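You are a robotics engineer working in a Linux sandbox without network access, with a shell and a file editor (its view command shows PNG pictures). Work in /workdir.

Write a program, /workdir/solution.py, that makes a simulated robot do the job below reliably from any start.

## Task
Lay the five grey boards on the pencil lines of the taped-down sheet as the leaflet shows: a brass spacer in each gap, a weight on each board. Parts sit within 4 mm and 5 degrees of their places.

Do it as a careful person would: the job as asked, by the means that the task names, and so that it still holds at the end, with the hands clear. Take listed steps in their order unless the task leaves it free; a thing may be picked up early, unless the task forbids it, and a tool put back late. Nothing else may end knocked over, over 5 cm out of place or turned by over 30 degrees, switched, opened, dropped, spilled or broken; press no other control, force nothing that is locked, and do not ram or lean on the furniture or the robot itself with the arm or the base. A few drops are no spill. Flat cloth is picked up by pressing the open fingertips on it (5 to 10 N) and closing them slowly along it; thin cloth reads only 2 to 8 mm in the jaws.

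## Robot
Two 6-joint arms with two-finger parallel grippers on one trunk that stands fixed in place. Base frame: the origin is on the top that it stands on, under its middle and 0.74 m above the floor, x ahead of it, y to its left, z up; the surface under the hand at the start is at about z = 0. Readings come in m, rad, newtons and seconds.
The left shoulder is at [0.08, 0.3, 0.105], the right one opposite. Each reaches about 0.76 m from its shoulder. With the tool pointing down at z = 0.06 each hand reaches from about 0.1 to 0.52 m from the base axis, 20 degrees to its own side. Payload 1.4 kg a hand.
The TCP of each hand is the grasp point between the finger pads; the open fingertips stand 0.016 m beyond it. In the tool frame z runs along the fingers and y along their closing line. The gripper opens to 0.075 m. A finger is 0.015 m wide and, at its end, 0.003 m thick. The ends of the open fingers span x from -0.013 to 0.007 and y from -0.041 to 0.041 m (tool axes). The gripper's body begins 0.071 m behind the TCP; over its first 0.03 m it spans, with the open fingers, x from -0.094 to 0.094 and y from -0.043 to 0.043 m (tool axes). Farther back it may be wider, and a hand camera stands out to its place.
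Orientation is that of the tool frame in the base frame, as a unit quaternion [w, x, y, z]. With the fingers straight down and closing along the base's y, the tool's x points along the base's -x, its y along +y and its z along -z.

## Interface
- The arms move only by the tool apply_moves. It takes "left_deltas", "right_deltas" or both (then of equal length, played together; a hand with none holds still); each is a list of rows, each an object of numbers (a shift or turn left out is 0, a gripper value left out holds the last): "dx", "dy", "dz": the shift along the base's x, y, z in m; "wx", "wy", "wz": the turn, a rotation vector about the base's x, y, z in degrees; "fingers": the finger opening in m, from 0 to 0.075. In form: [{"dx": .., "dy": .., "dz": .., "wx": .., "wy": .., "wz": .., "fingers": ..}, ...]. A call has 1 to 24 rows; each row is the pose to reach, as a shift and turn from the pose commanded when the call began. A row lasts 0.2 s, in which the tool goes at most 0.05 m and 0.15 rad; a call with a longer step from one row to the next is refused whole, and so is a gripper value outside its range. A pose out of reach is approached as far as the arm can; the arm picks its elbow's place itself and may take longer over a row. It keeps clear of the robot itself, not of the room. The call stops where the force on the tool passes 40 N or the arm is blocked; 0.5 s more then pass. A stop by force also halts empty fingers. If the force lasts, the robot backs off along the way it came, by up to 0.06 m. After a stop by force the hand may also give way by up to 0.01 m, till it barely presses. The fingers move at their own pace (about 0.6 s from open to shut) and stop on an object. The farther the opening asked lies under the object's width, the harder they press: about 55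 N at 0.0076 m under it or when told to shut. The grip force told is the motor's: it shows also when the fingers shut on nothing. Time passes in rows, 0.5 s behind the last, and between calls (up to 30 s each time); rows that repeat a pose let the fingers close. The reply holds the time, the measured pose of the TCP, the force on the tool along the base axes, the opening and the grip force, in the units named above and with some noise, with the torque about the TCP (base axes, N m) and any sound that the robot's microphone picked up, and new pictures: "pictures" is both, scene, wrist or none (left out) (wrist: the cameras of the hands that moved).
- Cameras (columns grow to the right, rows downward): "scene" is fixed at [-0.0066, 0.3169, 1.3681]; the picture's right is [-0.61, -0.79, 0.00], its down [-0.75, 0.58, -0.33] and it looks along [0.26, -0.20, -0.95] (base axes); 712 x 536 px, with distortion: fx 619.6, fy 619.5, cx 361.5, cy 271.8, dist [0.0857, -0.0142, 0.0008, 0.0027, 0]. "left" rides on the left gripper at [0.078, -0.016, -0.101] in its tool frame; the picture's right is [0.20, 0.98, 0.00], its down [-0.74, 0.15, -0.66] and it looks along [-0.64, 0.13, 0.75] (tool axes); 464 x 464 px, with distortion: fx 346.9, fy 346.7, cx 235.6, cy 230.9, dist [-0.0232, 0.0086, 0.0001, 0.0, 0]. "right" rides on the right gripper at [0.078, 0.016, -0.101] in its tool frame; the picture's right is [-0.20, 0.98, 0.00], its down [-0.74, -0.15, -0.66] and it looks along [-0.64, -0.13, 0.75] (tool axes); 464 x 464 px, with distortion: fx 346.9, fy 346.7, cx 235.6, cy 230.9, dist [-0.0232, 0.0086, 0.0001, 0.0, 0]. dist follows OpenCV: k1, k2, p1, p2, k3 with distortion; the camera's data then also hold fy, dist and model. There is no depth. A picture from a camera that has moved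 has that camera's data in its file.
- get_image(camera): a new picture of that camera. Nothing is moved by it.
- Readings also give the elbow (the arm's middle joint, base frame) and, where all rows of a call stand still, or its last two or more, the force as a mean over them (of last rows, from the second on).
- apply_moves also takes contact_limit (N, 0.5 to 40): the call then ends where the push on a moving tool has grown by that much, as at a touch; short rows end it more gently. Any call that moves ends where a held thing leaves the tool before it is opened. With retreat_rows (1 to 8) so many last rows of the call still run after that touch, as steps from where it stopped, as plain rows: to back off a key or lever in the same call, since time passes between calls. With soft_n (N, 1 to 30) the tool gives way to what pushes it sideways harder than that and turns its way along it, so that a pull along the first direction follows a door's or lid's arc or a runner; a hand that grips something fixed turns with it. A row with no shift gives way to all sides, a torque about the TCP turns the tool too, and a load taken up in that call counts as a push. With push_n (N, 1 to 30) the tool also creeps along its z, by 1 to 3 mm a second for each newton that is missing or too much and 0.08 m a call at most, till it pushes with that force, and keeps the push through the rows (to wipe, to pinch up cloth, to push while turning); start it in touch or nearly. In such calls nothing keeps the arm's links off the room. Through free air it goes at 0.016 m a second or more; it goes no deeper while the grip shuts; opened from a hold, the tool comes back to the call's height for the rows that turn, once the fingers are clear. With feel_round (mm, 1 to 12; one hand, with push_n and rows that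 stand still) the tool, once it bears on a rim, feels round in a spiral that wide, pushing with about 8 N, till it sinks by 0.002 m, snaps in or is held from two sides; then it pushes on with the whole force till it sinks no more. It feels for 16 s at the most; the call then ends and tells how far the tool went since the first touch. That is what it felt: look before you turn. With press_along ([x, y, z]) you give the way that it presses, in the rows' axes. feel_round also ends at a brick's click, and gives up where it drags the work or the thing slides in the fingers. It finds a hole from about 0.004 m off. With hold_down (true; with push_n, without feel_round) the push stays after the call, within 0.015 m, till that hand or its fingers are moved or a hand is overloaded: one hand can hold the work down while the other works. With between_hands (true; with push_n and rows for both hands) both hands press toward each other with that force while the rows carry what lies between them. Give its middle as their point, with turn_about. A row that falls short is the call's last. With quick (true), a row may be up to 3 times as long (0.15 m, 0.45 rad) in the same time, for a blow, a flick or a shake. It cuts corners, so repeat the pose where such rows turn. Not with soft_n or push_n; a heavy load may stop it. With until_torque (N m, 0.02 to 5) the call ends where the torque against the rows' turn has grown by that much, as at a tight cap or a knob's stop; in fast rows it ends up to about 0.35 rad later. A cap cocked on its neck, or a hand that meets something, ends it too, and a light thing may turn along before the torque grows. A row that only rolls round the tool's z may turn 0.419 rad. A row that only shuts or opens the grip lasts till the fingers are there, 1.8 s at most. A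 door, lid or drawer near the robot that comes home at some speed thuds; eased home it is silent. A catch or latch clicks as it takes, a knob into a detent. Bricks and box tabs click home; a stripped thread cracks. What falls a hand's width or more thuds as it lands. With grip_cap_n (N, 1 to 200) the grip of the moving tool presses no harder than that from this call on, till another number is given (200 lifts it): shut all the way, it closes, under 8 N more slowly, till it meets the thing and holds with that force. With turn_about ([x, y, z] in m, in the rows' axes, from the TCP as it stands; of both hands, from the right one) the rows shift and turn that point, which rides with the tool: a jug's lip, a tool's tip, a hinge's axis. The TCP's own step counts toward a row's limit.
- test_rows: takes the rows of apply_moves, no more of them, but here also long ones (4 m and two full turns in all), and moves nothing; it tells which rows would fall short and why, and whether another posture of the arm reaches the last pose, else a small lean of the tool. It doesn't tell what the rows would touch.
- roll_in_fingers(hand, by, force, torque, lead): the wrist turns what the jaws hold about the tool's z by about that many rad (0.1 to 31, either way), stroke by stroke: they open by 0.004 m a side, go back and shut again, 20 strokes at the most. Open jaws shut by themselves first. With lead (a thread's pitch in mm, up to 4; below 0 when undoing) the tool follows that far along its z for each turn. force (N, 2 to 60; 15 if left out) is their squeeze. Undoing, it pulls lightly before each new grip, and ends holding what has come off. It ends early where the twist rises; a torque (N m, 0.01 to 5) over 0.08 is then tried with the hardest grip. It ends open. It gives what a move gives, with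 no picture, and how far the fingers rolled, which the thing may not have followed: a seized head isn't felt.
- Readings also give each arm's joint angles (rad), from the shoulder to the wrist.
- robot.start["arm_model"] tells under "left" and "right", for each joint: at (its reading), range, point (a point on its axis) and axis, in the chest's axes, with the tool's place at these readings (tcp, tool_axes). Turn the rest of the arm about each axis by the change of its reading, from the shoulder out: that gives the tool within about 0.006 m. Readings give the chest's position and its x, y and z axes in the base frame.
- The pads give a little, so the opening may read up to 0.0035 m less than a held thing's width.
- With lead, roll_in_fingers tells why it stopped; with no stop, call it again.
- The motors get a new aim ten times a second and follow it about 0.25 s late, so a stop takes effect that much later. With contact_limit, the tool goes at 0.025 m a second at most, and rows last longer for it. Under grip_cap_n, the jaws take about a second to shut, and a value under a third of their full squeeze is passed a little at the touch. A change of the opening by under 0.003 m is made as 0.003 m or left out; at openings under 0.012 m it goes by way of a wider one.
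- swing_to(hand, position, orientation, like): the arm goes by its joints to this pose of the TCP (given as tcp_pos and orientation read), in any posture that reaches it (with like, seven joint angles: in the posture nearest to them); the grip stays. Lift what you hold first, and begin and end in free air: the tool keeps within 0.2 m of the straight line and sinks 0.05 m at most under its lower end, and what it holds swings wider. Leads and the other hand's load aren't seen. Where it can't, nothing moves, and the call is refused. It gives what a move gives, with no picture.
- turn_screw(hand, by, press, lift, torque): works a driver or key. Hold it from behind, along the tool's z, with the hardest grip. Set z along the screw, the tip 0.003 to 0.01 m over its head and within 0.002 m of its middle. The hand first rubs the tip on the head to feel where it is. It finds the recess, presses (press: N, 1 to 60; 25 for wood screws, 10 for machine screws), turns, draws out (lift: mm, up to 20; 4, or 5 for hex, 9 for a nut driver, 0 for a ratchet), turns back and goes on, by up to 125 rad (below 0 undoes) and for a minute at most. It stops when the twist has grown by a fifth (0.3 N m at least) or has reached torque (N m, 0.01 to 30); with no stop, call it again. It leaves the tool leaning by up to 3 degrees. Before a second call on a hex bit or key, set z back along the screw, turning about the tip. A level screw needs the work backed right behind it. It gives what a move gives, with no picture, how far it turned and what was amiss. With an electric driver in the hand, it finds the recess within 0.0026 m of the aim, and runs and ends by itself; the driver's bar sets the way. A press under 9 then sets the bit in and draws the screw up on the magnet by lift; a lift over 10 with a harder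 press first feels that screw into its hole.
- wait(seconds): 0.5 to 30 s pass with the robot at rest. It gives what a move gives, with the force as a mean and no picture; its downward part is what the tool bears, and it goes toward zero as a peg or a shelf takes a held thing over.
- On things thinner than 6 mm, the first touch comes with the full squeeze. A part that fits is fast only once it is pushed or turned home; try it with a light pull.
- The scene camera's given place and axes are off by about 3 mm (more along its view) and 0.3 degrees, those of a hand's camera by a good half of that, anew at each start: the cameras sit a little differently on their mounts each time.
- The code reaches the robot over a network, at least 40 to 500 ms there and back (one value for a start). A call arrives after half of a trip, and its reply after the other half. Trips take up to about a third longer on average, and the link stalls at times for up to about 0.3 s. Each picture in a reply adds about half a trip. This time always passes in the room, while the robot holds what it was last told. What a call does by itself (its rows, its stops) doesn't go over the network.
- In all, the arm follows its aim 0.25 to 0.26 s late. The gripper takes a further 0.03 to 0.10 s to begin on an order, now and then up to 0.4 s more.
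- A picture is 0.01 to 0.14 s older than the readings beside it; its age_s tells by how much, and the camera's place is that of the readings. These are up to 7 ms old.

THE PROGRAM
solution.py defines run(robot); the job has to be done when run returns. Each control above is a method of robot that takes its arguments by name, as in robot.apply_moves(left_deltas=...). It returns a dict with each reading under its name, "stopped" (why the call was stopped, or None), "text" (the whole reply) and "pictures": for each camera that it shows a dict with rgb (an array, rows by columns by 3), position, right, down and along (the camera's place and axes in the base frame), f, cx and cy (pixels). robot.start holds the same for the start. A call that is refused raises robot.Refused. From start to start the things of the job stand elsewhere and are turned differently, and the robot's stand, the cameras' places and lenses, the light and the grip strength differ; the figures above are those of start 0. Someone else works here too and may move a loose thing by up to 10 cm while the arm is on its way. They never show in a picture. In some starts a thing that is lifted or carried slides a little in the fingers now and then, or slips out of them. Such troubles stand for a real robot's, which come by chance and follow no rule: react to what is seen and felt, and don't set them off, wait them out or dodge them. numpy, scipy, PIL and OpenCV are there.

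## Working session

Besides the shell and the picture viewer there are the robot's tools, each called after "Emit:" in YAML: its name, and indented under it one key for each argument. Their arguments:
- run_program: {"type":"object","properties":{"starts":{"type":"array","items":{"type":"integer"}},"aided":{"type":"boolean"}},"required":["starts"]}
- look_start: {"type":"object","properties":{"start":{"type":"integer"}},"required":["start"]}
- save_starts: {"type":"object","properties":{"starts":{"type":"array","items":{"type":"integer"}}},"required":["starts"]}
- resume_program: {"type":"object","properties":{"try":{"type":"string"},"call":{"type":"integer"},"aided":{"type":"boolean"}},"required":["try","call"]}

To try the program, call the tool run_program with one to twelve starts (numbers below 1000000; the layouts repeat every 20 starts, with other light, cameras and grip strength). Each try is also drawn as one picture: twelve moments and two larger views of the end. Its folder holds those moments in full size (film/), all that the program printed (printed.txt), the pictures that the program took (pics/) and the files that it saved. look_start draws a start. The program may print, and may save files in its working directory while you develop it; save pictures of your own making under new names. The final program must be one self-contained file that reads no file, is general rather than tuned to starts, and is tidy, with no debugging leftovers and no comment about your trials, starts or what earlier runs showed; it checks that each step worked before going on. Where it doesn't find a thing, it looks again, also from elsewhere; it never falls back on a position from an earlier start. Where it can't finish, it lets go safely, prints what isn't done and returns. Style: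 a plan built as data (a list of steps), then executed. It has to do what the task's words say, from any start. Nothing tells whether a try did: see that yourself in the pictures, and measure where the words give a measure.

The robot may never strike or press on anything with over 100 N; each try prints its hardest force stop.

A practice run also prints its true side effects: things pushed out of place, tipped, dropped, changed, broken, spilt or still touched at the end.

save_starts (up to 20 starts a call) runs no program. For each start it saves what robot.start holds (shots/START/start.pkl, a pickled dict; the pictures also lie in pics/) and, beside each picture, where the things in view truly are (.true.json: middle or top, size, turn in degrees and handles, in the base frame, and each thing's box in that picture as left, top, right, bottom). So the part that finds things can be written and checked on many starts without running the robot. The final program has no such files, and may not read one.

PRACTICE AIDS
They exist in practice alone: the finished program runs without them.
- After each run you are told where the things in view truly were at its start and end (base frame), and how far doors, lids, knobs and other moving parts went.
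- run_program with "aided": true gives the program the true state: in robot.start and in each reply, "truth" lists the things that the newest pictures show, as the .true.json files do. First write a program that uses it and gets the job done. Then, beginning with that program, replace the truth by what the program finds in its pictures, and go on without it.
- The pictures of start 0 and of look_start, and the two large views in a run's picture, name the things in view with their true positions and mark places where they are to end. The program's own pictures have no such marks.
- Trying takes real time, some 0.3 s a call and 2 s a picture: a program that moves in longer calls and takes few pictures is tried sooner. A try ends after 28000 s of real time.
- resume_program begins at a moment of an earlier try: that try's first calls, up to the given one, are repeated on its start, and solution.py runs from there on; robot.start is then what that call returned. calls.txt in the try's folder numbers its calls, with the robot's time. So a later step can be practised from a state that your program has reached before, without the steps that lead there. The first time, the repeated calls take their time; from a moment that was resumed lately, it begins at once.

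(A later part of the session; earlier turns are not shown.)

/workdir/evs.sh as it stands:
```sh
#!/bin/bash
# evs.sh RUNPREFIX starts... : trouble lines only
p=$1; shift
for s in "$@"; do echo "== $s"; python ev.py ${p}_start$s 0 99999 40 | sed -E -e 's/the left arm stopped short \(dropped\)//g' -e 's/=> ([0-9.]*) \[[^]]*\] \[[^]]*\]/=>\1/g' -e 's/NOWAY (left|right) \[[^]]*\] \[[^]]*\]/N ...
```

Emit:
run_program:
  starts: [223,226,228,232,234,239,251,257]
  aided: true

```text
start 223: the program ran to its end; ended at 1530 s after 699 calls; force stops 0; side effects: none; picture: runs/038_start223/film.png
truly, at the start (base frame, m): grey floor board middle [0.515, -0.2, 0.061], turned 0.0 degrees; long wall board middle [0.472, 0.49, 0.021], turned -88.0 degrees; long wall board middle [0.472, 0.4, 0.021], turned -92.0 degrees; short wall board middle [0.314, 0.492, 0.021], turned -85.0 degrees; short wall board middle [0.313, 0.405, 0.021], turned -87.0 degrees; brass spacer middle [0.147, -0.164, 0.012], turned 87.0 degrees; brass spacer middle [0.367, -0.034, 0.013], turned -141.0 degrees; brass spacer middle [0.266, -0.148, 0.019], turned 103.0 degrees; brass spacer middle [0.625, -0.176, 0.012], turned 168.0 degrees; large iron weight middle [0.529, -0.09, 0.022], turned -96.0 degrees; small iron weight middle [0.457, -0.061, 0.022], turned 68.0 degrees; small iron weight middle [0.399, -0.266, 0.022], turned -40.0 degrees; small iron weight middle [0.189, -0.11, 0.022], turned -151.0 degrees; small iron weight middle [0.437, -0.118, 0.022], turned 15.0 degrees; six-sided bottom board middle [0.33, -0.375, 0.059], turned -180.0 degrees; pressing pad middle [0.465, -0.375, 0.015], turned -90.0 degrees
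truly, at the end (base frame, m): grey floor board middle [0.374, 0.158, 0.013], turned -89.0 degrees; long wall board middle [0.376, 0.072, 0.013], turned -90.0 degrees; long wall board middle [0.374, 0.246, 0.013], turned -90.0 degrees; short wall board middle [0.276, 0.16, 0.013], turned -180.0 degrees; short wall board middle [0.472, 0.16, 0.013], turned -180.0 degrees; brass spacer middle [0.375, 0.1, 0.024], turned 90.0 degrees; brass spacer middle [0.373, 0.216, 0.024], turned -90.0 degrees; brass spacer middle [0.444, 0.159, 0.024], turned -179.0 degrees; brass spacer middle [0.305, 0.161, 0.024], turned -178.0 degrees; large iron weight middle [0.375, 0.159, 0.036], turned -73.0 degrees; small iron weight middle [0.376, 0.248, 0.036], turned 70.0 degrees; small iron weight middle [0.376, 0.071, 0.036], turned -4.0 degrees; small iron weight middle [0.475, 0.16, 0.036], turned -107.0 degrees; small iron weight middle [0.276, 0.16, 0.036], turned 40.0 degrees; small wall board middle [0.31, -0.515, 0.029], turned -90.0 degrees; six-sided bottom board middle [0.33, -0.375, 0.059], turned -180.0 degrees

start 226: the program ran to its end; ended at 1209 s after 560 calls; force stops 0; side effects: none; picture: runs/038_start226/film.png
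truly, at the start (base frame, m): grey floor board middle [0.365, -0.2, 0.061], turned 0.0 degrees; long wall board middle [0.322, 0.49, 0.021], turned -88.0 degrees; long wall board middle [0.322, 0.4, 0.021], turned -92.0 degrees; short wall board middle [0.172, 0.49, 0.021], turned -91.0 degrees; short wall board middle [0.167, 0.406, 0.021], turned -83.0 degrees; brass spacer middle [0.302, -0.195, 0.012], turned 178.0 degrees; brass spacer middle [-0.03, -0.193, 0.012], turned -155.0 degrees; brass spacer middle [0.417, -0.3, 0.012], turned 19.0 degrees; large iron weight middle [0.522, -0.161, 0.022], turned 145.0 degrees; small iron weight middle [0.303, -0.271, 0.022], turned 32.0 degrees; small iron weight middle [0.276, -0.032, 0.022], turned 95.0 degrees; leaflet middle [0.501, 0.193, 0.133], turned -90.0 degrees; pressing pad middle [0.315, -0.375, 0.015], turned -90.0 degrees; six-sided bottom board middle [0.18, -0.375, 0.059], turned -180.0 degrees; small wall board middle [0.34, -0.515, 0.029], turned -90.0 degrees; small wall board middle [0.304, -0.515, 0.029], turned -90.0 degrees
truly, at the end (base frame, m): grey floor board middle [0.225, 0.158, 0.013], turned -90.0 degrees; long wall board middle [0.225, 0.071, 0.013], turned -90.0 degrees; long wall board middle [0.224, 0.246, 0.013], turned -90.0 degrees; short wall board middle [0.323, 0.16, 0.013], turned 180.0 degrees; short wall board middle [0.128, 0.16, 0.013], turned -180.0 degrees; brass spacer middle [0.295, 0.161, 0.024], turned 0.0 degrees; brass spacer middle [0.227, 0.217, 0.024], turned -90.0 degrees; brass spacer middle [0.156, 0.16, 0.024], turned 0.0 degrees; brass spacer middle [0.224, 0.101, 0.024], turned 90.0 degrees; large iron weight middle [0.225, 0.162, 0.036], turned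 -166.0 degrees; small iron weight middle [0.127, 0.163, 0.036], turned -94.0 degrees; small iron weight middle [0.225, 0.072, 0.036], turned 44.0 degrees; small iron weight middle [0.324, 0.16, 0.036], turned 150.0 degrees; small iron weight middle [0.225, 0.249, 0.036], turned -6.0 degrees; small wall board middle [0.16, -0.515, 0.029], turned -90.0 degrees; six-sided bottom board middle [0.18, -0.375, 0.059], turned -180.0 degrees

start 228: the program ran to its end; ended at 1561 s after 654 calls; force stops 0; side effects: none; picture: runs/038_start228/film.png
truly, at the start (base frame, m): grey floor board middle [0.515, -0.3, 0.061], turned 0.0 degrees; long wall board middle [0.469, 0.385, 0.021], turned -91.0 degrees; long wall board middle [0.464, 0.305, 0.021], turned -84.0 degrees; short wall board middle [0.324, 0.382, 0.021], turned -91.0 degrees; short wall board middle [0.322, 0.3, 0.021], turned -87.0 degrees; brass spacer middle [0.453, -0.248, 0.012], turned 1.0 degrees; brass spacer middle [0.385, -0.15, 0.009], turned 180.0 degrees; brass spacer middle [0.09, -0.112, 0.012], turned 112.0 degrees; brass spacer middle [0.236, -0.398, 0.012], turned -111.0 degrees; large iron weight middle [0.61, -0.344, 0.022], turned 112.0 degrees; small iron weight middle [0.467, -0.38, 0.022], turned -154.0 degrees; small iron weight middle [0.115, -0.174, 0.022], turned -150.0 degrees; small iron weight middle [0.444, -0.139, 0.022], turned 179.0 degrees; small iron weight middle [0.398, -0.262, 0.022], turned -9.0 degrees; six-sided bottom board middle [0.33, -0.475, 0.059], turned -180.0 degrees; small wall board middle [0.31, -0.615, 0.029], turned -90.0 degrees
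truly, at the end (base frame, m): grey floor board middle [0.374, 0.06, 0.013], turned -90.0 degrees; long wall board middle [0.374, -0.027, 0.013], turned -90.0 degrees; long wall board middle [0.376, 0.147, 0.013], turned -90.0 degrees; short wall board middle [0.276, 0.06, 0.013], turned 180.0 degrees; short wall board middle [0.471, 0.06, 0.013], turned 180.0 degrees; brass spacer middle [0.443, 0.057, 0.024], turned 180.0 degrees; brass spacer middle [0.306, 0.061, 0.024], turned 0.0 degrees; brass spacer middle [0.375, 0.119, 0.024], turned -90.0 degrees; brass spacer middle [0.375, 0.002, 0.024], turned 90.0 degrees; large iron weight middle [0.375, 0.059, 0.036], turned 148.0 degrees; small iron weight middle [0.376, 0.152, 0.036], turned -94.0 degrees; small iron weight middle [0.276, 0.06, 0.036], turned 138.0 degrees; small iron weight middle [0.474, 0.06, 0.036], turned -171.0 degrees; small iron weight middle [0.376, -0.028, 0.036], turned -6.0 degrees; six-sided bottom board middle [0.33, -0.475, 0.059], turned -180.0 degrees; small wall board middle [0.31, -0.615, 0.029], turned -90.0 degrees

start 232: the program ran to its end; ended at 1046 s after 513 calls; force stops 0; side effects: none; picture: runs/038_start232/film.png
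truly, at the start (base frame, m): grey floor board middle [0.515, -0.3, 0.061], turned 0.0 degrees; long wall board middle [0.471, 0.383, 0.021], turned -84.0 degrees; long wall board middle [0.472, 0.3, 0.021], turned -92.0 degrees; short wall board middle [0.322, 0.39, 0.021], turned -91.0 degrees; short wall board middle [0.33, 0.306, 0.021], turned -83.0 degrees; brass spacer middle [0.337, -0.143, 0.021], turned -22.0 degrees; brass spacer middle [0.315, -0.212, 0.019], turned -90.0 degrees; brass spacer middle [0.338, -0.286, 0.021], turned 37.0 degrees; brass spacer middle [0.186, -0.287, 0.012], turned 18.0 degrees; large iron weight middle [0.444, -0.193, 0.022], turned 10.0 degrees; small iron weight middle [0.447, -0.393, 0.022], turned 177.0 degrees; small iron weight middle [0.622, -0.289, 0.022], turned -141.0 degrees; small iron weight middle [0.426, -0.309, 0.022], turned -118.0 degrees; small iron weight middle [0.292, -0.372, 0.022], turned 30.0 degrees; six-sided bottom board middle [0.33, -0.475, 0.059], turned -180.0 degrees; pressing pad middle [0.465, -0.475, 0.015], turned -90.0 degrees
truly, at the end (base frame, m): grey floor board middle [0.374, 0.06, 0.013], turned -90.0 degrees; long wall board middle [0.374, -0.027, 0.013], turned -90.0 degrees; long wall board middle [0.375, 0.148, 0.013], turned -90.0 degrees; short wall board middle [0.277, 0.059, 0.013], turned 180.0 degrees; short wall board middle [0.472, 0.06, 0.013], turned -180.0 degrees; brass spacer middle [0.442, 0.058, 0.024], turned 1.0 degrees; brass spacer middle [0.375, 0.002, 0.024], turned -90.0 degrees; brass spacer middle [0.375, 0.119, 0.024], turned 90.0 degrees; brass spacer middle [0.139, -0.362, 0.012], turned -4.0 degrees; large iron weight middle [0.375, 0.06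, 0.036], turned 24.0 degrees; small iron weight middle [0.447, -0.393, 0.022], turned 177.0 degrees; small iron weight middle [0.622, -0.289, 0.022], turned -141.0 degrees; small iron weight middle [0.426, -0.309, 0.022], turned -118.0 degrees; small iron weight middle [0.292, -0.372, 0.022], turned 30.0 degrees; six-sided bottom board middle [0.33, -0.475, 0.059], turned -180.0 degrees; small wall board middle [0.31, -0.615, 0.029], turned -90.0 degrees

start 234: the program ran to its end; ended at 1061 s after 508 calls; force stops 0; side effects: none; picture: runs/038_start234/film.png
truly, at the start (base frame, m): grey floor board middle [0.515, -0.2, 0.061], turned 0.0 degrees; long wall board middle [0.472, 0.49, 0.021], turned -88.0 degrees; long wall board middle [0.472, 0.4, 0.021], turned -92.0 degrees; short wall board middle [0.329, 0.485, 0.021], turned -90.0 degrees; short wall board middle [0.322, 0.4, 0.021], turned -87.0 degrees; brass spacer middle [0.313, -0.017, 0.02], turned 113.0 degrees; brass spacer middle [0.374, -0.093, 0.014], turned -163.0 degrees; brass spacer middle [0.624, -0.101, 0.012], turned -118.0 degrees; brass spacer middle [0.421, -0.235, 0.012], turned 109.0 degrees; large iron weight middle [0.214, -0.106, 0.022], turned -170.0 degrees; small iron weight middle [0.431, -0.043, 0.022], turned 153.0 degrees; small iron weight middle [0.427, -0.167, 0.022], turned 73.0 degrees; small iron weight middle [0.495, -0.057, 0.022], turned 57.0 degrees; small iron weight middle [0.561, -0.283, 0.022], turned 160.0 degrees; six-sided bottom board middle [0.33, -0.375, 0.059], turned -180.0 degrees; pressing pad middle [0.465, -0.375, 0.015], turned -90.0 degrees
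truly, at the end (base frame, m): grey floor board middle [0.374, 0.16, 0.013], turned -90.0 degrees; long wall board middle [0.374, 0.072, 0.013], turned -90.0 degrees; long wall board middle [0.375, 0.249, 0.013], turned -90.0 degrees; short wall board middle [0.276, 0.16, 0.013], turned 180.0 degrees; short wall board middle [0.473, 0.16, 0.013], turned -180.0 degrees; brass spacer middle [0.444, 0.16, 0.024], turned -179.0 degrees; brass spacer middle [0.375, 0.219, 0.024], turned -90.0 degrees; brass spacer middle [0.304, 0.161, 0.024], turned 180.0 degrees; brass spacer middle [0.374, 0.101, 0.024], turned 90.0 degrees; large iron weight middle [0.376, 0.161, 0.036], turned -168.0 degrees; small iron weight middle [0.473, 0.16, 0.036], turned 161.0 degrees; small iron weight middle [0.375, 0.071, 0.036], turned 82.0 degrees; small iron weight middle [0.376, 0.249, 0.036], turned 53.0 degrees; small iron weight middle [0.275, 0.158, 0.036], turned -149.0 degrees; small wall board middle [0.31, -0.515, 0.029], turned -90.0 degrees; six-sided bottom board middle [0.33, -0.375, 0.059], turned -180.0 degrees

start 239: the program ran to its end; ended at 1182 s after 548 calls; force stops 0; side effects: none; picture: runs/038_start239/film.png
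truly, at the start (base frame, m): grey floor board middle [0.515, -0.1, 0.061], turned 0.0 degrees; long wall board middle [0.472, 0.59, 0.021], turned -88.0 degrees; long wall board middle [0.465, 0.505, 0.021], turned -96.0 degrees; short wall board middle [0.322, 0.59, 0.021], turned -92.0 degrees; short wall board middle [0.32, 0.497, 0.021], turned -84.0 degrees; brass spacer middle [0.507, 0.033, 0.012], turned 45.0 degrees; brass spacer middle [0.172, -0.074, 0.012], turned -13.0 degrees; brass spacer middle [0.315, -0.058, 0.019], turned -90.0 degrees; brass spacer middle [0.395, -0.142, 0.012], turned -1.0 degrees; large iron weight middle [0.415, 0.02, 0.022], turned -139.0 degrees; small iron weight middle [0.446, -0.062, 0.022], turned -137.0 degrees; small iron weight middle [0.552, -0.179, 0.022], turned -128.0 degrees; small iron weight middle [0.386, -0.062, 0.022], turned 152.0 degrees; small iron weight middle [0.457, -0.166, 0.022], turned -32.0 degrees; six-sided bottom board middle [0.33, -0.275, 0.059], turned -180.0 degrees; pressing pad middle [0.465, -0.275, 0.015], turned -90.0 degrees
truly, at the end (base frame, m): grey floor board middle [0.374, 0.261, 0.013], turned -90.0 degrees; long wall board middle [0.374, 0.348, 0.013], turned -90.0 degrees; long wall board middle [0.374, 0.172, 0.013], turned -90.0 degrees; short wall board middle [0.277, 0.261, 0.013], turned -180.0 degrees; short wall board middle [0.471, 0.259, 0.013], turned 180.0 degrees; brass spacer middle [0.374, 0.202, 0.024], turned 90.0 degrees; brass spacer middle [0.442, 0.261, 0.024], turned 0.0 degrees; brass spacer middle [0.373, 0.319, 0.024], turned -90.0 degrees; brass spacer middle [0.306, 0.261, 0.024], turned 1.0 degrees; large iron weight middle [0.374, 0.26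, 0.036], turned -132.0 degrees; small iron weight middle [0.374, 0.348, 0.036], turned -123.0 degrees; small iron weight middle [0.276, 0.262, 0.036], turned -66.0 degrees; small iron weight middle [0.474, 0.259, 0.036], turned 152.0 degrees; small iron weight middle [0.374, 0.173, 0.036], turned 27.0 degrees; small wall board middle [0.31, -0.415, 0.029], turned -90.0 degrees; small wall board middle [0.346, -0.415, 0.029], turned -90.0 degrees

start 251: the program ran to its end; ended at 1184 s after 584 calls; force stops 0; side effects: none; picture: runs/038_start251/film.png
truly, at the start (base frame, m): grey floor board middle [0.515, -0.1, 0.061], turned 0.0 degrees; long wall board middle [0.476, 0.593, 0.021], turned -91.0 degrees; long wall board middle [0.472, 0.5, 0.021], turned -92.0 degrees; short wall board middle [0.318, 0.585, 0.021], turned -83.0 degrees; short wall board middle [0.312, 0.491, 0.021], turned -90.0 degrees; brass spacer middle [0.337, -0.015, 0.021], turned 35.0 degrees; brass spacer middle [0.179, -0.152, 0.012], turned -105.0 degrees; brass spacer middle [0.439, -0.114, 0.012], turned -178.0 degrees; brass spacer middle [0.401, -0.183, 0.012], turned -90.0 degrees; large iron weight middle [0.426, -0.01, 0.022], turned 66.0 degrees; small iron weight middle [0.234, -0.05, 0.022], turned -173.0 degrees; small iron weight middle [0.433, 0.071, 0.022], turned -10.0 degrees; small iron weight middle [0.649, -0.028, 0.022], turned 133.0 degrees; small iron weight middle [0.537, 0.014, 0.022], turned -41.0 degrees; six-sided bottom board middle [0.33, -0.275, 0.059], turned -180.0 degrees; pressing pad middle [0.465, -0.275, 0.015], turned -90.0 degrees
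truly, at the end (base frame, m): grey floor board middle [0.375, 0.261, 0.013], turned -90.0 degrees; long wall board middle [0.374, 0.348, 0.013], turned -90.0 degrees; long wall board middle [0.376, 0.174, 0.013], turned -90.0 degrees; short wall board middle [0.277, 0.259, 0.013], turned 180.0 degrees; short wall board middle [0.473, 0.26, 0.013], turned 0.0 degrees; brass spacer middle [0.445, 0.259, 0.024], turned 0.0 degrees; brass spacer middle [0.375, 0.319, 0.024], turned -90.0 degrees; brass spacer middle [0.375, 0.202, 0.024], turned -90.0 degrees; brass spacer middle [0.307, 0.259, 0.024], turned 0.0 degrees; large iron weight middle [0.376, 0.259, 0.036], turned 69.0 degrees; small iron weight middle [0.474, 0.258, 0.036], turned -134.0 degrees; small iron weight middle [0.374, 0.349, 0.036], turned -6.0 degrees; small iron weight middle [0.278, 0.262, 0.036], turned 171.0 degrees; small iron weight middle [0.376, 0.17, 0.036], turned -44.0 degrees; small wall board middle [0.31, -0.415, 0.029], turned -90.0 degrees; small wall board middle [0.346, -0.415, 0.029], turned -90.0 degrees

start 257: the program ran to its end; ended at 1062 s after 507 calls; force stops 0; side effects: none; picture: runs/038_start257/film.png
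truly, at the start (base frame, m): grey floor board middle [0.415, -0.15, 0.061], turned 0.0 degrees; long wall board middle [0.372, 0.54, 0.021], turned -88.0 degrees; long wall board middle [0.372, 0.45, 0.021], turned -92.0 degrees; short wall board middle [0.222, 0.54, 0.021], turned -91.0 degrees; short wall board middle [0.22, 0.457, 0.021], turned -87.0 degrees; brass spacer middle [0.338, -0.023, 0.012], turned -113.0 degrees; brass spacer middle [0.086, -0.108, 0.012], turned 99.0 degrees; brass spacer middle [0.348, -0.157, 0.012], turned 91.0 degrees; large iron weight middle [0.497, -0.23, 0.022], turned -23.0 degrees; small iron weight middle [0.265, -0.249, 0.022], turned 105.0 degrees; small iron weight middle [0.297, -0.088, 0.022], turned 91.0 degrees; small iron weight middle [0.04, 0.12, 0.022], turned -23.0 degrees; pressing pad middle [0.365, -0.325, 0.015], turned -90.0 degrees; leaflet middle [0.544, 0.24, 0.133], turned -90.0 degrees; six-sided bottom board middle [0.23, -0.325, 0.059], turned -180.0 degrees; small wall board middle [0.39, -0.465, 0.029], turned -90.0 degrees
truly, at the end (base frame, m): grey floor board middle [0.275, 0.21, 0.013], turned -90.0 degrees; long wall board middle [0.275, 0.122, 0.013], turned -90.0 degrees; long wall board middle [0.275, 0.298, 0.013], turned -90.0 degrees; short wall board middle [0.178, 0.211, 0.013], turned 180.0 degrees; short wall board middle [0.372, 0.209, 0.013], turned -180.0 degrees; brass spacer middle [0.207, 0.21, 0.024], turned -180.0 degrees; brass spacer middle [0.275, 0.27, 0.024], turned -90.0 degrees; brass spacer middle [0.274, 0.15, 0.024], turned -90.0 degrees; brass spacer middle [0.343, 0.21, 0.024], turned -180.0 degrees; large iron weight middle [0.274, 0.21, 0.036],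 turned 25.0 degrees; small iron weight middle [0.274, 0.121, 0.036], turned 164.0 degrees; small iron weight middle [0.374, 0.209, 0.036], turned -156.0 degrees; small wall board middle [0.21, -0.465, 0.029], turned -90.0 degrees; small wall board middle [0.246, -0.465, 0.029], turned -90.0 degrees; small wall board middle [0.282, -0.465, 0.029], turned -90.0 degrees; six-sided bottom board middle [0.227, -0.331, 0.059], turned -180.0 degrees
```

```bash
cd /workdir && export OMP_NUM_THREADS=1 && python t74.py 038 2>&1 | tail -40; W=330 ./evs.sh 038 232 257 2>&1 | tail -70
```

```text
                fbom    lwem    lwar    lwal    swaf    swan    sspf    sspl    sspr    sspn    swef    swel    swer    swen
038_start223 2.2/2.3 1.0/0.8 2.2/1.8 1.0/1.5 1.0/0.7 3.0/2.8 1.4/0.5 2.8/3.1 2.0/1.7 2.2/2.2 1.0/0.7 1.4/1.9 1.0/1.5 0.0/0.8
038_start226 2.0/1.6 2.0/1.7 3.0/3.0 1.0/1.2 2.0/1.9 1.0/2.1 2.2/1.4 2.2/2.3 1.4/2.0 1.0/0.8 0.0/0.6 0.0/0.5 1.0/0.9 3.2/2.5
038_start228 1.0/1.1 1.0/0.5 1.4/1.3 1.4/1.5 0.0/0.9 3.0/3.1 3.0/2.7 1.0/0.6 0.0/0.3 1.4/1.8 0.0/1.2 3.2/2.9 1.4/1.7 0.0/0.5
038_start234 1.0/0.0 1.4/1.5 2.2/1.9 3.0/2.6 2.0/2.4 3.0/3.0 1.0/1.4 1.0/0.6 1.4/1.2 3.2/2.6 1.0/0.7 1.0/1.5 0.0/0.5 2.2/1.8
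038_start239 1.4/2.0 1.0/0.8 2.2/2.0 2.2/2.6 1.0/1.8 2.2/2.8 1.4/1.2 2.2/1.9 1.0/0.6 1.4/1.9 1.0/1.3 1.4/1.6 2.2/2.1 2.0/2.1
038_start251 1.0/1.4 1.4/1.1 1.0/1.0 2.2/2.0 2.0/2.2 2.2/1.4 2.2/1.9 1.0/1.5 0.0/0.6 1.0/1.0 2.0/1.9 1.0/0.5 1.4/2.1 2.8/2.7
038_start257 0.0/1.0 1.0/1.3 2.0/2.2 2.0/2.5 1.4/2.1 1.4/1.5 0.0/0.3 2.0/1.7 2.2/2.3 0.0/0.4 1.0/1.2 0.0/0.6 1.0/1.2 2.0/2.0
  mean along    -0.6     0.0     0.1    -0.4     0.3     0.1     0.4    -0.3     0.6     0.4     0.6     0.1    -0.1     1.0
    sd along     0.5     0.8     0.8     0.7     0.5     0.6     1.3     1.3     0.5     0.7     0.7     0.8     0.8     1.6
    mean out    -0.3     0.0     1.7     1.4     1.1     2.1     0.7     0.4     0.9     1.1    -0.0     0.1    -0.4    -0.3
      sd out     1.2     1.1     0.9     1.0     0.8     0.8     1.0     1.3     0.8     1.0     0.5     1.2     0.9     0.9
== 232
178 laweM: Rc2t20w18 l65(.88,1mm,5°) w17.2 <188 STOP stopped in row 5 (right hand): the > !arm stopped short (stopped in row 5 (right hand): the held t stock14
406 spN: Rc25t19w12> l128(.94,3mm,3°) !nohold14
431 spN: !no way was found to move a spacer stock14
448 spN: !no way was found to move a spacer stock14
461 spN: !no way was found to move a spacer stock14
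471 spN: !no way was found to move a spacer stock14
481 spN: !no way was found to move a spacer stock14
494 spN: !no way was found to move a spacer stock14
504 spN: !no way was found to move a spacer stock14
512 spN: !no way was found to move a spacer !too many tries to lay spacer (near). !lay spacer (near), review the spacers, lay small weight (far), lay sma END 166 views
== 257
354 spN: Rc24t36w26> l111(.48,1mm,0°) !the spacer gone stock14
493 REVIEW stock14 flagged 10 l155(.90,1mm,4°) =>0.07 !All steps are done. END 157 views
```

```bash
cd /workdir && export OMP_NUM_THREADS=1 && python ev.py 038_start232 400 450 260 2>&1 | cut -c1-330 | head -120; ls tries 2>/dev/null | tail -3; ls
```

```text
 put l126(.90,0mm,4°) => 0.04 [0.1 0.2 0.4] [3.0 -1.8 0.1]
406 spN: Rc25t19w12> l128(.94,3mm,3°) !the fingers did not get hold of the spacer stock14
427 spN: Rc81t30w12> l134(.92,1mm,6°) w75.0
431 spN: !no way was found to move a spacer stock14
444 spN: Rc92t22w12> l140(.94,1mm,2°) w75.0
448 spN: !no way was found to move a spacer
base.py
cal0.py
dev_d.py
dev_e10.py
dev_e5.py
dev_e6.py
dev_e7.py
dev_e8.py
dev_e9.py
dev_log.py
dev_r.py
dev_x.py
dl.py
e1.py
e2.py
e3.py
e4.py
e5.py
e6.py
e7.py
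e8.py
e9.py
ed.py
ev.py
evs.sh
lib0.py
mk.sh
o1.txt
o2.txt
old
p.out
pics
plot.py
res.py
runs
self.pkl
sh.py
shots
solution.py
src
start0
sweep.pkl
t1.py
t10.py
t100.py
t101.py
t102.py
t103.py
t104.py
t105.py
t106.py
t107.py
t108.py
t109.py
t11.py
t110.py
t111.py
t112.py
t113.py
t114.py
t115.py
t116.py
t117.py
t118.py
t119.py
t12.py
t120.py
t121.py
t122.py
t123.py
t124.py
t125.py
t126.py
t127.py
t128.py
t129.py
t13.py
t130.py
t131.py
t132.py
t133.py
t134.py
t135.py
t136.py
t137.py
t138.py
t139.py
t14.py
t140.py
t141.py
t142.py
t143.py
t144.py
t145.py
t15.py
t16.py
t17.py
t18.py
t19.py
t2.py
t20.py
t21.py
t22.py
t23.py
t24.py
t25.py
t26.py
t27.py
t28.py
t29.py
t3.py
t30.py
t31.py
t32.py
t33.py
t34.py
t35.py
t36.py
t37.py
t4.py
t40.py
t41.py
t42.py
t43.py
t44.py
t45.py
t46.py
t47.py
t48.py
t49.py
t5.py
t50.py
t51.py
t52.py
t53.py
t54.py
t55.py
t56.py
t57.py
t58.py
t59.py
t6.py
t60.py
t61.py
t62.py
t63.py
t64.py
t65.py
t66.py
t67.py
t68.py
t69.py
t7.py
t70.py
t71.py
t72.py
t73.py
t74.py
t75.py
t76.py
t77.py
t78.py
t79.py
t8.py
t80.py
t81.py
t82.py
t83.py
t84.py
t85.py
t86.py
t87.py
t88.py
t89.py
t9.py
t90.py
t91.py
t92.py
t93.py
t94.py
t95.py
t96.py
t97.py
v
vf.py
vis0.py
```

```bash
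cd /workdir && cat src/p7_plan.py
```

```text
# ---------------------------------------------------------------- choosing how to move a thing

APPROACH, LIFT, RELAY_COST = 0.028, 0.022, 12
TIP_HALF_WIDTH = 7.2 * MM


@dataclass(eq=False)
class Grip:
    """A tool pose in a thing's frame, the width between the pads and the opening to come with."""
    tool: np.ndarray
    width: float
    opening: float
    cost: float


def from_above(point, lowest, yaw, pitch):
    """A tool pose aimed at a point, with the fingertips reaching down to a given height."""
    rotation = about(Z, yaw * DEG) @ about(Y, -pitch * DEG) @ DOWN
    tips = grid(FINGER[0, 3:], [0], FINGER[0, :1]) @ rotation[2]
    ahead = rotation[:, 2]
    return pose(rotation, point + ahead * (lowest - point[2] - tips.min()) / ahead[2])


def side_grips(kind, point, width, lowest, yaw=90, cost=6):
    """Grips for a thing that lies on its side; at a yaw of 0 they close along its height."""
    rest = kind.rests[-1]
    return [Grip(inverse(rest) @ from_above(carried(rest, point), lowest, way, pitch), width,
                 min(width + 0.022, WIDEST), cost + (pitch / 25) ** 2)
            for way in (yaw, yaw + 180) for pitch in range(-45, 46, 15)]


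def weight_grips(kind):
    by_knob = [Grip(from_above(0.04 * Z, 0.03, 0, pitch), 0.018, 0.04, (pitch / 25) ** 2)
               for pitch in (-45, -30, -15, 0, 10, 20, 30, 38, 45, 50, 55, 60)]
    diameter = kind.solids[0].size[0]
    return (by_knob + side_grips(kind, 0.016 * Z, diameter, 0.006)
            + side_grips(kind, 0.022 * Z, 0.0435, diameter / 2 - 0.008, 0, 25))


def spacer_grips():
    ways = [(0, 0.012, 0.04, 0), (0, 0.012, 0.028, 3), (90, 0.026, 0.048, 6)]
    lowest = {pitch: np.interp(pitch, [35, 52], [0.008, 0.013])
              for pitch in (-40, -28, -18, -9, 0, 9, 18, 28, 36, 43, 48, 52)}
    square = [Grip(from_above(0.018 * Z, low, yaw, pitch), width, opening, cost + (pitch / 25) ** 2)
              for yaw, width, opening, cost in ways for pitch, low in lowest.items()]
    askew = [Grip(from_above(0.018 * Z, lowest[pitch], yaw, pitch), 0.02, 0.048,
                  20 + 20 * abs(np.sin(2 * yaw * DEG)))
             for yaw in (-75, -60, -45, -30, -15, 15, 30, 45, 60, 75) for pitch in (43, 48, 52)]
    by_handle = side_grips(SPACER, 0.0175 * Z, 0.026, 0.002)
    by_plate = [grip for end in (-X, X)
                for grip in side_grips(SPACER, 0.028 * end + 0.003 * Z, 0.004, 0.007, 0, 25)]
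    return square + askew + by_handle + by_plate


def edge_grips(kind):
    """Grips across a wall; those that are off its middle or rolled are for cramped places."""
    end = kind.solids[0].size[0] / 2 - 0.012
    ways = [(0, 0), (-0.005, 0), (0.005, 0), (0, -14), (0, 14)]
    return [Grip(turned(from_above(along * X + aside * Y, -0.005, 0, pitch),
                        np.sign(roll) * WALL_HEIGHT / 2 * Y, about(X, roll * DEG)),
                 WALL_HEIGHT, 0.066,
                 (pitch / 15) ** 2 + min((along / 0.015) ** 2, 7) + 12 * bool(aside or roll))
            for along in (-end, -0.03, -0.015, 0, 0.015, 0.03, end) for aside, roll in ways
            for pitch in range(-30, 41, 20 if aside or roll else 10)]


def face_grips():
    ways = grid(np.linspace(-0.048, 0.048, 5), range(-50, 51, 10), (-7, -4, 0, 4, 7))
    return [Grip(pose(about(Z, lean * DEG) @ about(X, (90 + askew) * DEG),
                      [along, FLOOR_SIZE[1] / 2 - 0.003, 0]),
                 BOARD, 0.04, (lean / 25) ** 2 + (along / 0.02) ** 2 + askew ** 2 / 4)
            for along, lean, askew in ways]


def pushing_grips(kind, outward):
    """Both fingertips on the ground, touching the edge of a flat board that faces some way.

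    They stand nearly upright, for slanting fingers would ride up on the board.
    """
    half, span = np.abs([outward, np.cross(outward, Z)]) @ kind.solids[0].size * [0.5, 1]
    opening, grips = min(span - 0.014, WIDEST), []
    for flip, pitch in ((0, 0), (0, 7), (0, 14), (0, 20), (180, 0), (180, 4)):
        tool = from_above(0 * X, -BOARD / 2, np.arctan2(outward[1], outward[0]) / DEG + flip, pitch)
        tip = carried(tool, FINGER[0, 0] * Z)
        grips.append(Grip(shift((half + TIP_HALF_WIDTH - tip @ outward) * outward) @ tool,
                          opening, opening, (pitch / 12) ** 2 + flip / 60))
    return grips


def fitting(kind, grips):
    """The grips in which the open hand is clear of the thing itself."""
    def away(grip):
        points = carried(grip.tool, hand_balls(1, grip.opening, np.arange(16, -66, -1))[:, :3])
        return min(solid.distance(points).min() for solid in kind.solids)

    return [grip for grip in grips if away(grip) > 0.002]


GRIPS = {kind: fitting(kind, grips) for kind, grips in [
    (LARGE_WEIGHT, weight_grips(LARGE_WEIGHT)), (SMALL_WEIGHT, weight_grips(SMALL_WEIGHT)),
    (LONG_WALL, edge_grips(LONG_WALL)), (SHORT_WALL, edge_grips(SHORT_WALL)),
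    (SPACER, spacer_grips()), (FLOOR, face_grips())]}


def access(room, arm, tools, openings, thing):
    """What it costs an arm to come in to tool poses and to rise from them."""
    tips = fingertips(tools, 0.05)
    lifts = np.clip((room.ground(tips) + 0.003 - tips[..., 2]).max(-1), 0, 0.006)
    if thing.kind.stuff == "card":
        lifts = np.where(room.ground(tools[..., :3, 3]), 0.008 * (tools[..., 2, 3] < 0.08), lifts)
    tools = shift(np.multiply.outer(lifts, Z)) @ tools
    inner, outer, upper = (arm.solve(frames) for frames in
                           (tools, tools @ shift(0, 0, -0.018), shift(0, 0, LIFT) @ tools))
    slack = np.min([inner[1], outer[1], upper[1]], axis=0)
    costs, openings = np.full(slack.shape, np.inf), np.broadcast_to(openings, slack.shape)
    for opening in np.unique(openings[slack > 0.015]):
        chosen = (slack > 0.015) & (openings == opening)
        risks = [room.risk(arm, joints[chosen], opening, ignore=thing)
                 for joints, _ in (inner, outer)]
        costs[chosen] = np.maximum(*risks) + 0.3 / slack[chosen]
    return np.where(costs < TOUCH, costs, np.inf)


def grip_costs(room, arm, thing, frames, grips, letting_go=False):
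    """For each pose of a thing and each grip, the least cost and the tool pose that has it."""
    frames = np.asarray(frames)[:, None] @ thing.kind.symmetries
    tools = frames[:, :, None] @ [grip.tool for grip in grips]
    if letting_go:
        openings = [release_opening(thing.kind, grip.width) for grip in grips]
        costs = access(room, arm, tools, openings, thing)
    else:
        costs = access(room, arm, tools, [g.opening for g in grips], thing)
        snags = length(tools[..., None, :3, 3] - room.snags) / 0.025
        costs += [g.cost for g in grips] + 25 * np.exp(-snags ** 2).sum(-1)
    best = costs.argmin(1)[:, None]
    return costs.min(1), np.take_along_axis(tools, best[..., None, None], 1)[:, 0]


def release_opening(kind, width):
    return min(width + (0.005 if kind.stuff == "card" else 0.01), WIDEST)


def set_downs(kind, goal, exact=True):
    """Poses in which a thing may be let go so that it comes to lie at a goal, with their costs.

    The floor board is set on one edge, and so may a wall be; a parked spacer may rock upright.
    """
    if kind is FLOOR:
        rims = [goal[:3, :3] @ (way * [*FLOOR_SIZE, 0]) / 2 for way in (X, Y, -X, -Y)]
        tilts = [(rim, angle) for rim in rims for angle in (24, 30)]
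    elif kind in WALLS:
        tilts = [(goal[:3, 1] * np.copysign(WALL_HEIGHT / 2, angle), abs(angle))
                 for angle in (0, -10, 10, -20, 20)]
    elif kind is SPACER and not exact and goal[2, 2] > 0.9:
        tilts = [(goal[:3, 1] * sign * 0.006, angle) for sign, angle in ((1, 0), (1, 25), (-1, 25))]
    else:
        return goal[None], np.zeros(1)
    frames = [turned(goal, goal[:3, 3] + rim, about(unit(np.cross(Z, rim)), angle * DEG))
              for rim, angle in tilts]
    cost = 2 if kind in WALLS else 0.25
    return np.array(frames), cost * np.array([angle for _, angle in tilts])


def drop_costs(room, arm, thing, goal, grips, exact=True):
    frames, extra = set_downs(thing.kind, goal, exact)
    return (grip_costs(room, arm, thing, frames, grips, True)[0] + extra[:, None]).min(0)


def relay_spots(room, thing, lying):
    """Free places on the corners of the sheet, where a thing can be parked and taken anew."""
    yaws = range(0, 360, 45) if lying else range(0, 180, 30 if thing.kind is SPACER else 180)
    corners = shift(grid([-0.108, 0.108], [-0.105, 0.105], [0]))
    spots = corners[:, None] @ pose(about(Z, np.array(yaws) * DEG))
    others = [other.middle for other in room.things if other is not thing and not other.laid]
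    return [spot @ thing.kind.rests[-lying] for spot in room.sheet @ spots.reshape(-1, 4, 4)
            if all(length(middle - spot[:3, 3]) > 0.075 for middle in others)]


@dataclass
class Move:
    """Which arm takes which thing how, and where it puts it; `final` unless it is only parked."""
    cost: float
    arm: Arm
    thing: Thing
    grip: Grip
    tool: np.ndarray
    goal: np.ndarray
    final: bool

    def __lt__(self, other):
        return self.cost < other.cost


def best_move(room, arms, things, goal, whim):
    """The easiest way to bring one of some like things to a goal, or nearer to it.

    `whim(arm, grips)` gives further costs, so that what went wrong is not tried again and again.
    """
    model, moves = things[0], []
    grips = GRIPS[model.kind]
    picks = {(arm, thing): grip_costs(room, arm, thing, [thing.pose], grips)
             for arm in arms for thing in things}
    to_go = {arm: np.full(len(grips), np.inf) for arm in arms}

    def offer(target, further):
        for arm in arms:
            drops = drop_costs(room, arm, model, target, grips, target is goal) + further
            to_go[arm] = np.minimum(to_go[arm], drops)
            for thing in things:
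                costs, tools = picks[arm, thing]
                total = costs[0] + drops + whim(arm, grips)
                best = total.argmin()
                moves.append(Move(total[best], arm, thing, grips[best], tools[0, best],
                                  target, target is goal))

    offer(goal, 0)
    easiest_pick = min(costs.min() for costs, _ in picks.values())
    ideal = easiest_pick + min(costs.min() for costs in to_go.values())
    for lying, bearable in ((0, ideal + RELAY_COST), (1, 80)):
        if model.kind.stuff != "card" and ideal < np.inf and min(moves).cost > bearable:
            spots = relay_spots(room, model, lying)
            onward = RELAY_COST + np.min([grip_costs(room, arm, model, spots, grips)[0] + to_go[arm]
                                          for arm in arms], axis=(0, 2))
            for index in np.argsort(onward):
                if easiest_pick + onward[index] + 1 < min(moves).cost:
                    offer(spots[index], onward[index])
    if min(moves).cost == np.inf:
        raise Trouble(f"no way was found to move a {model.kind.name}")
    return min(moves)
```

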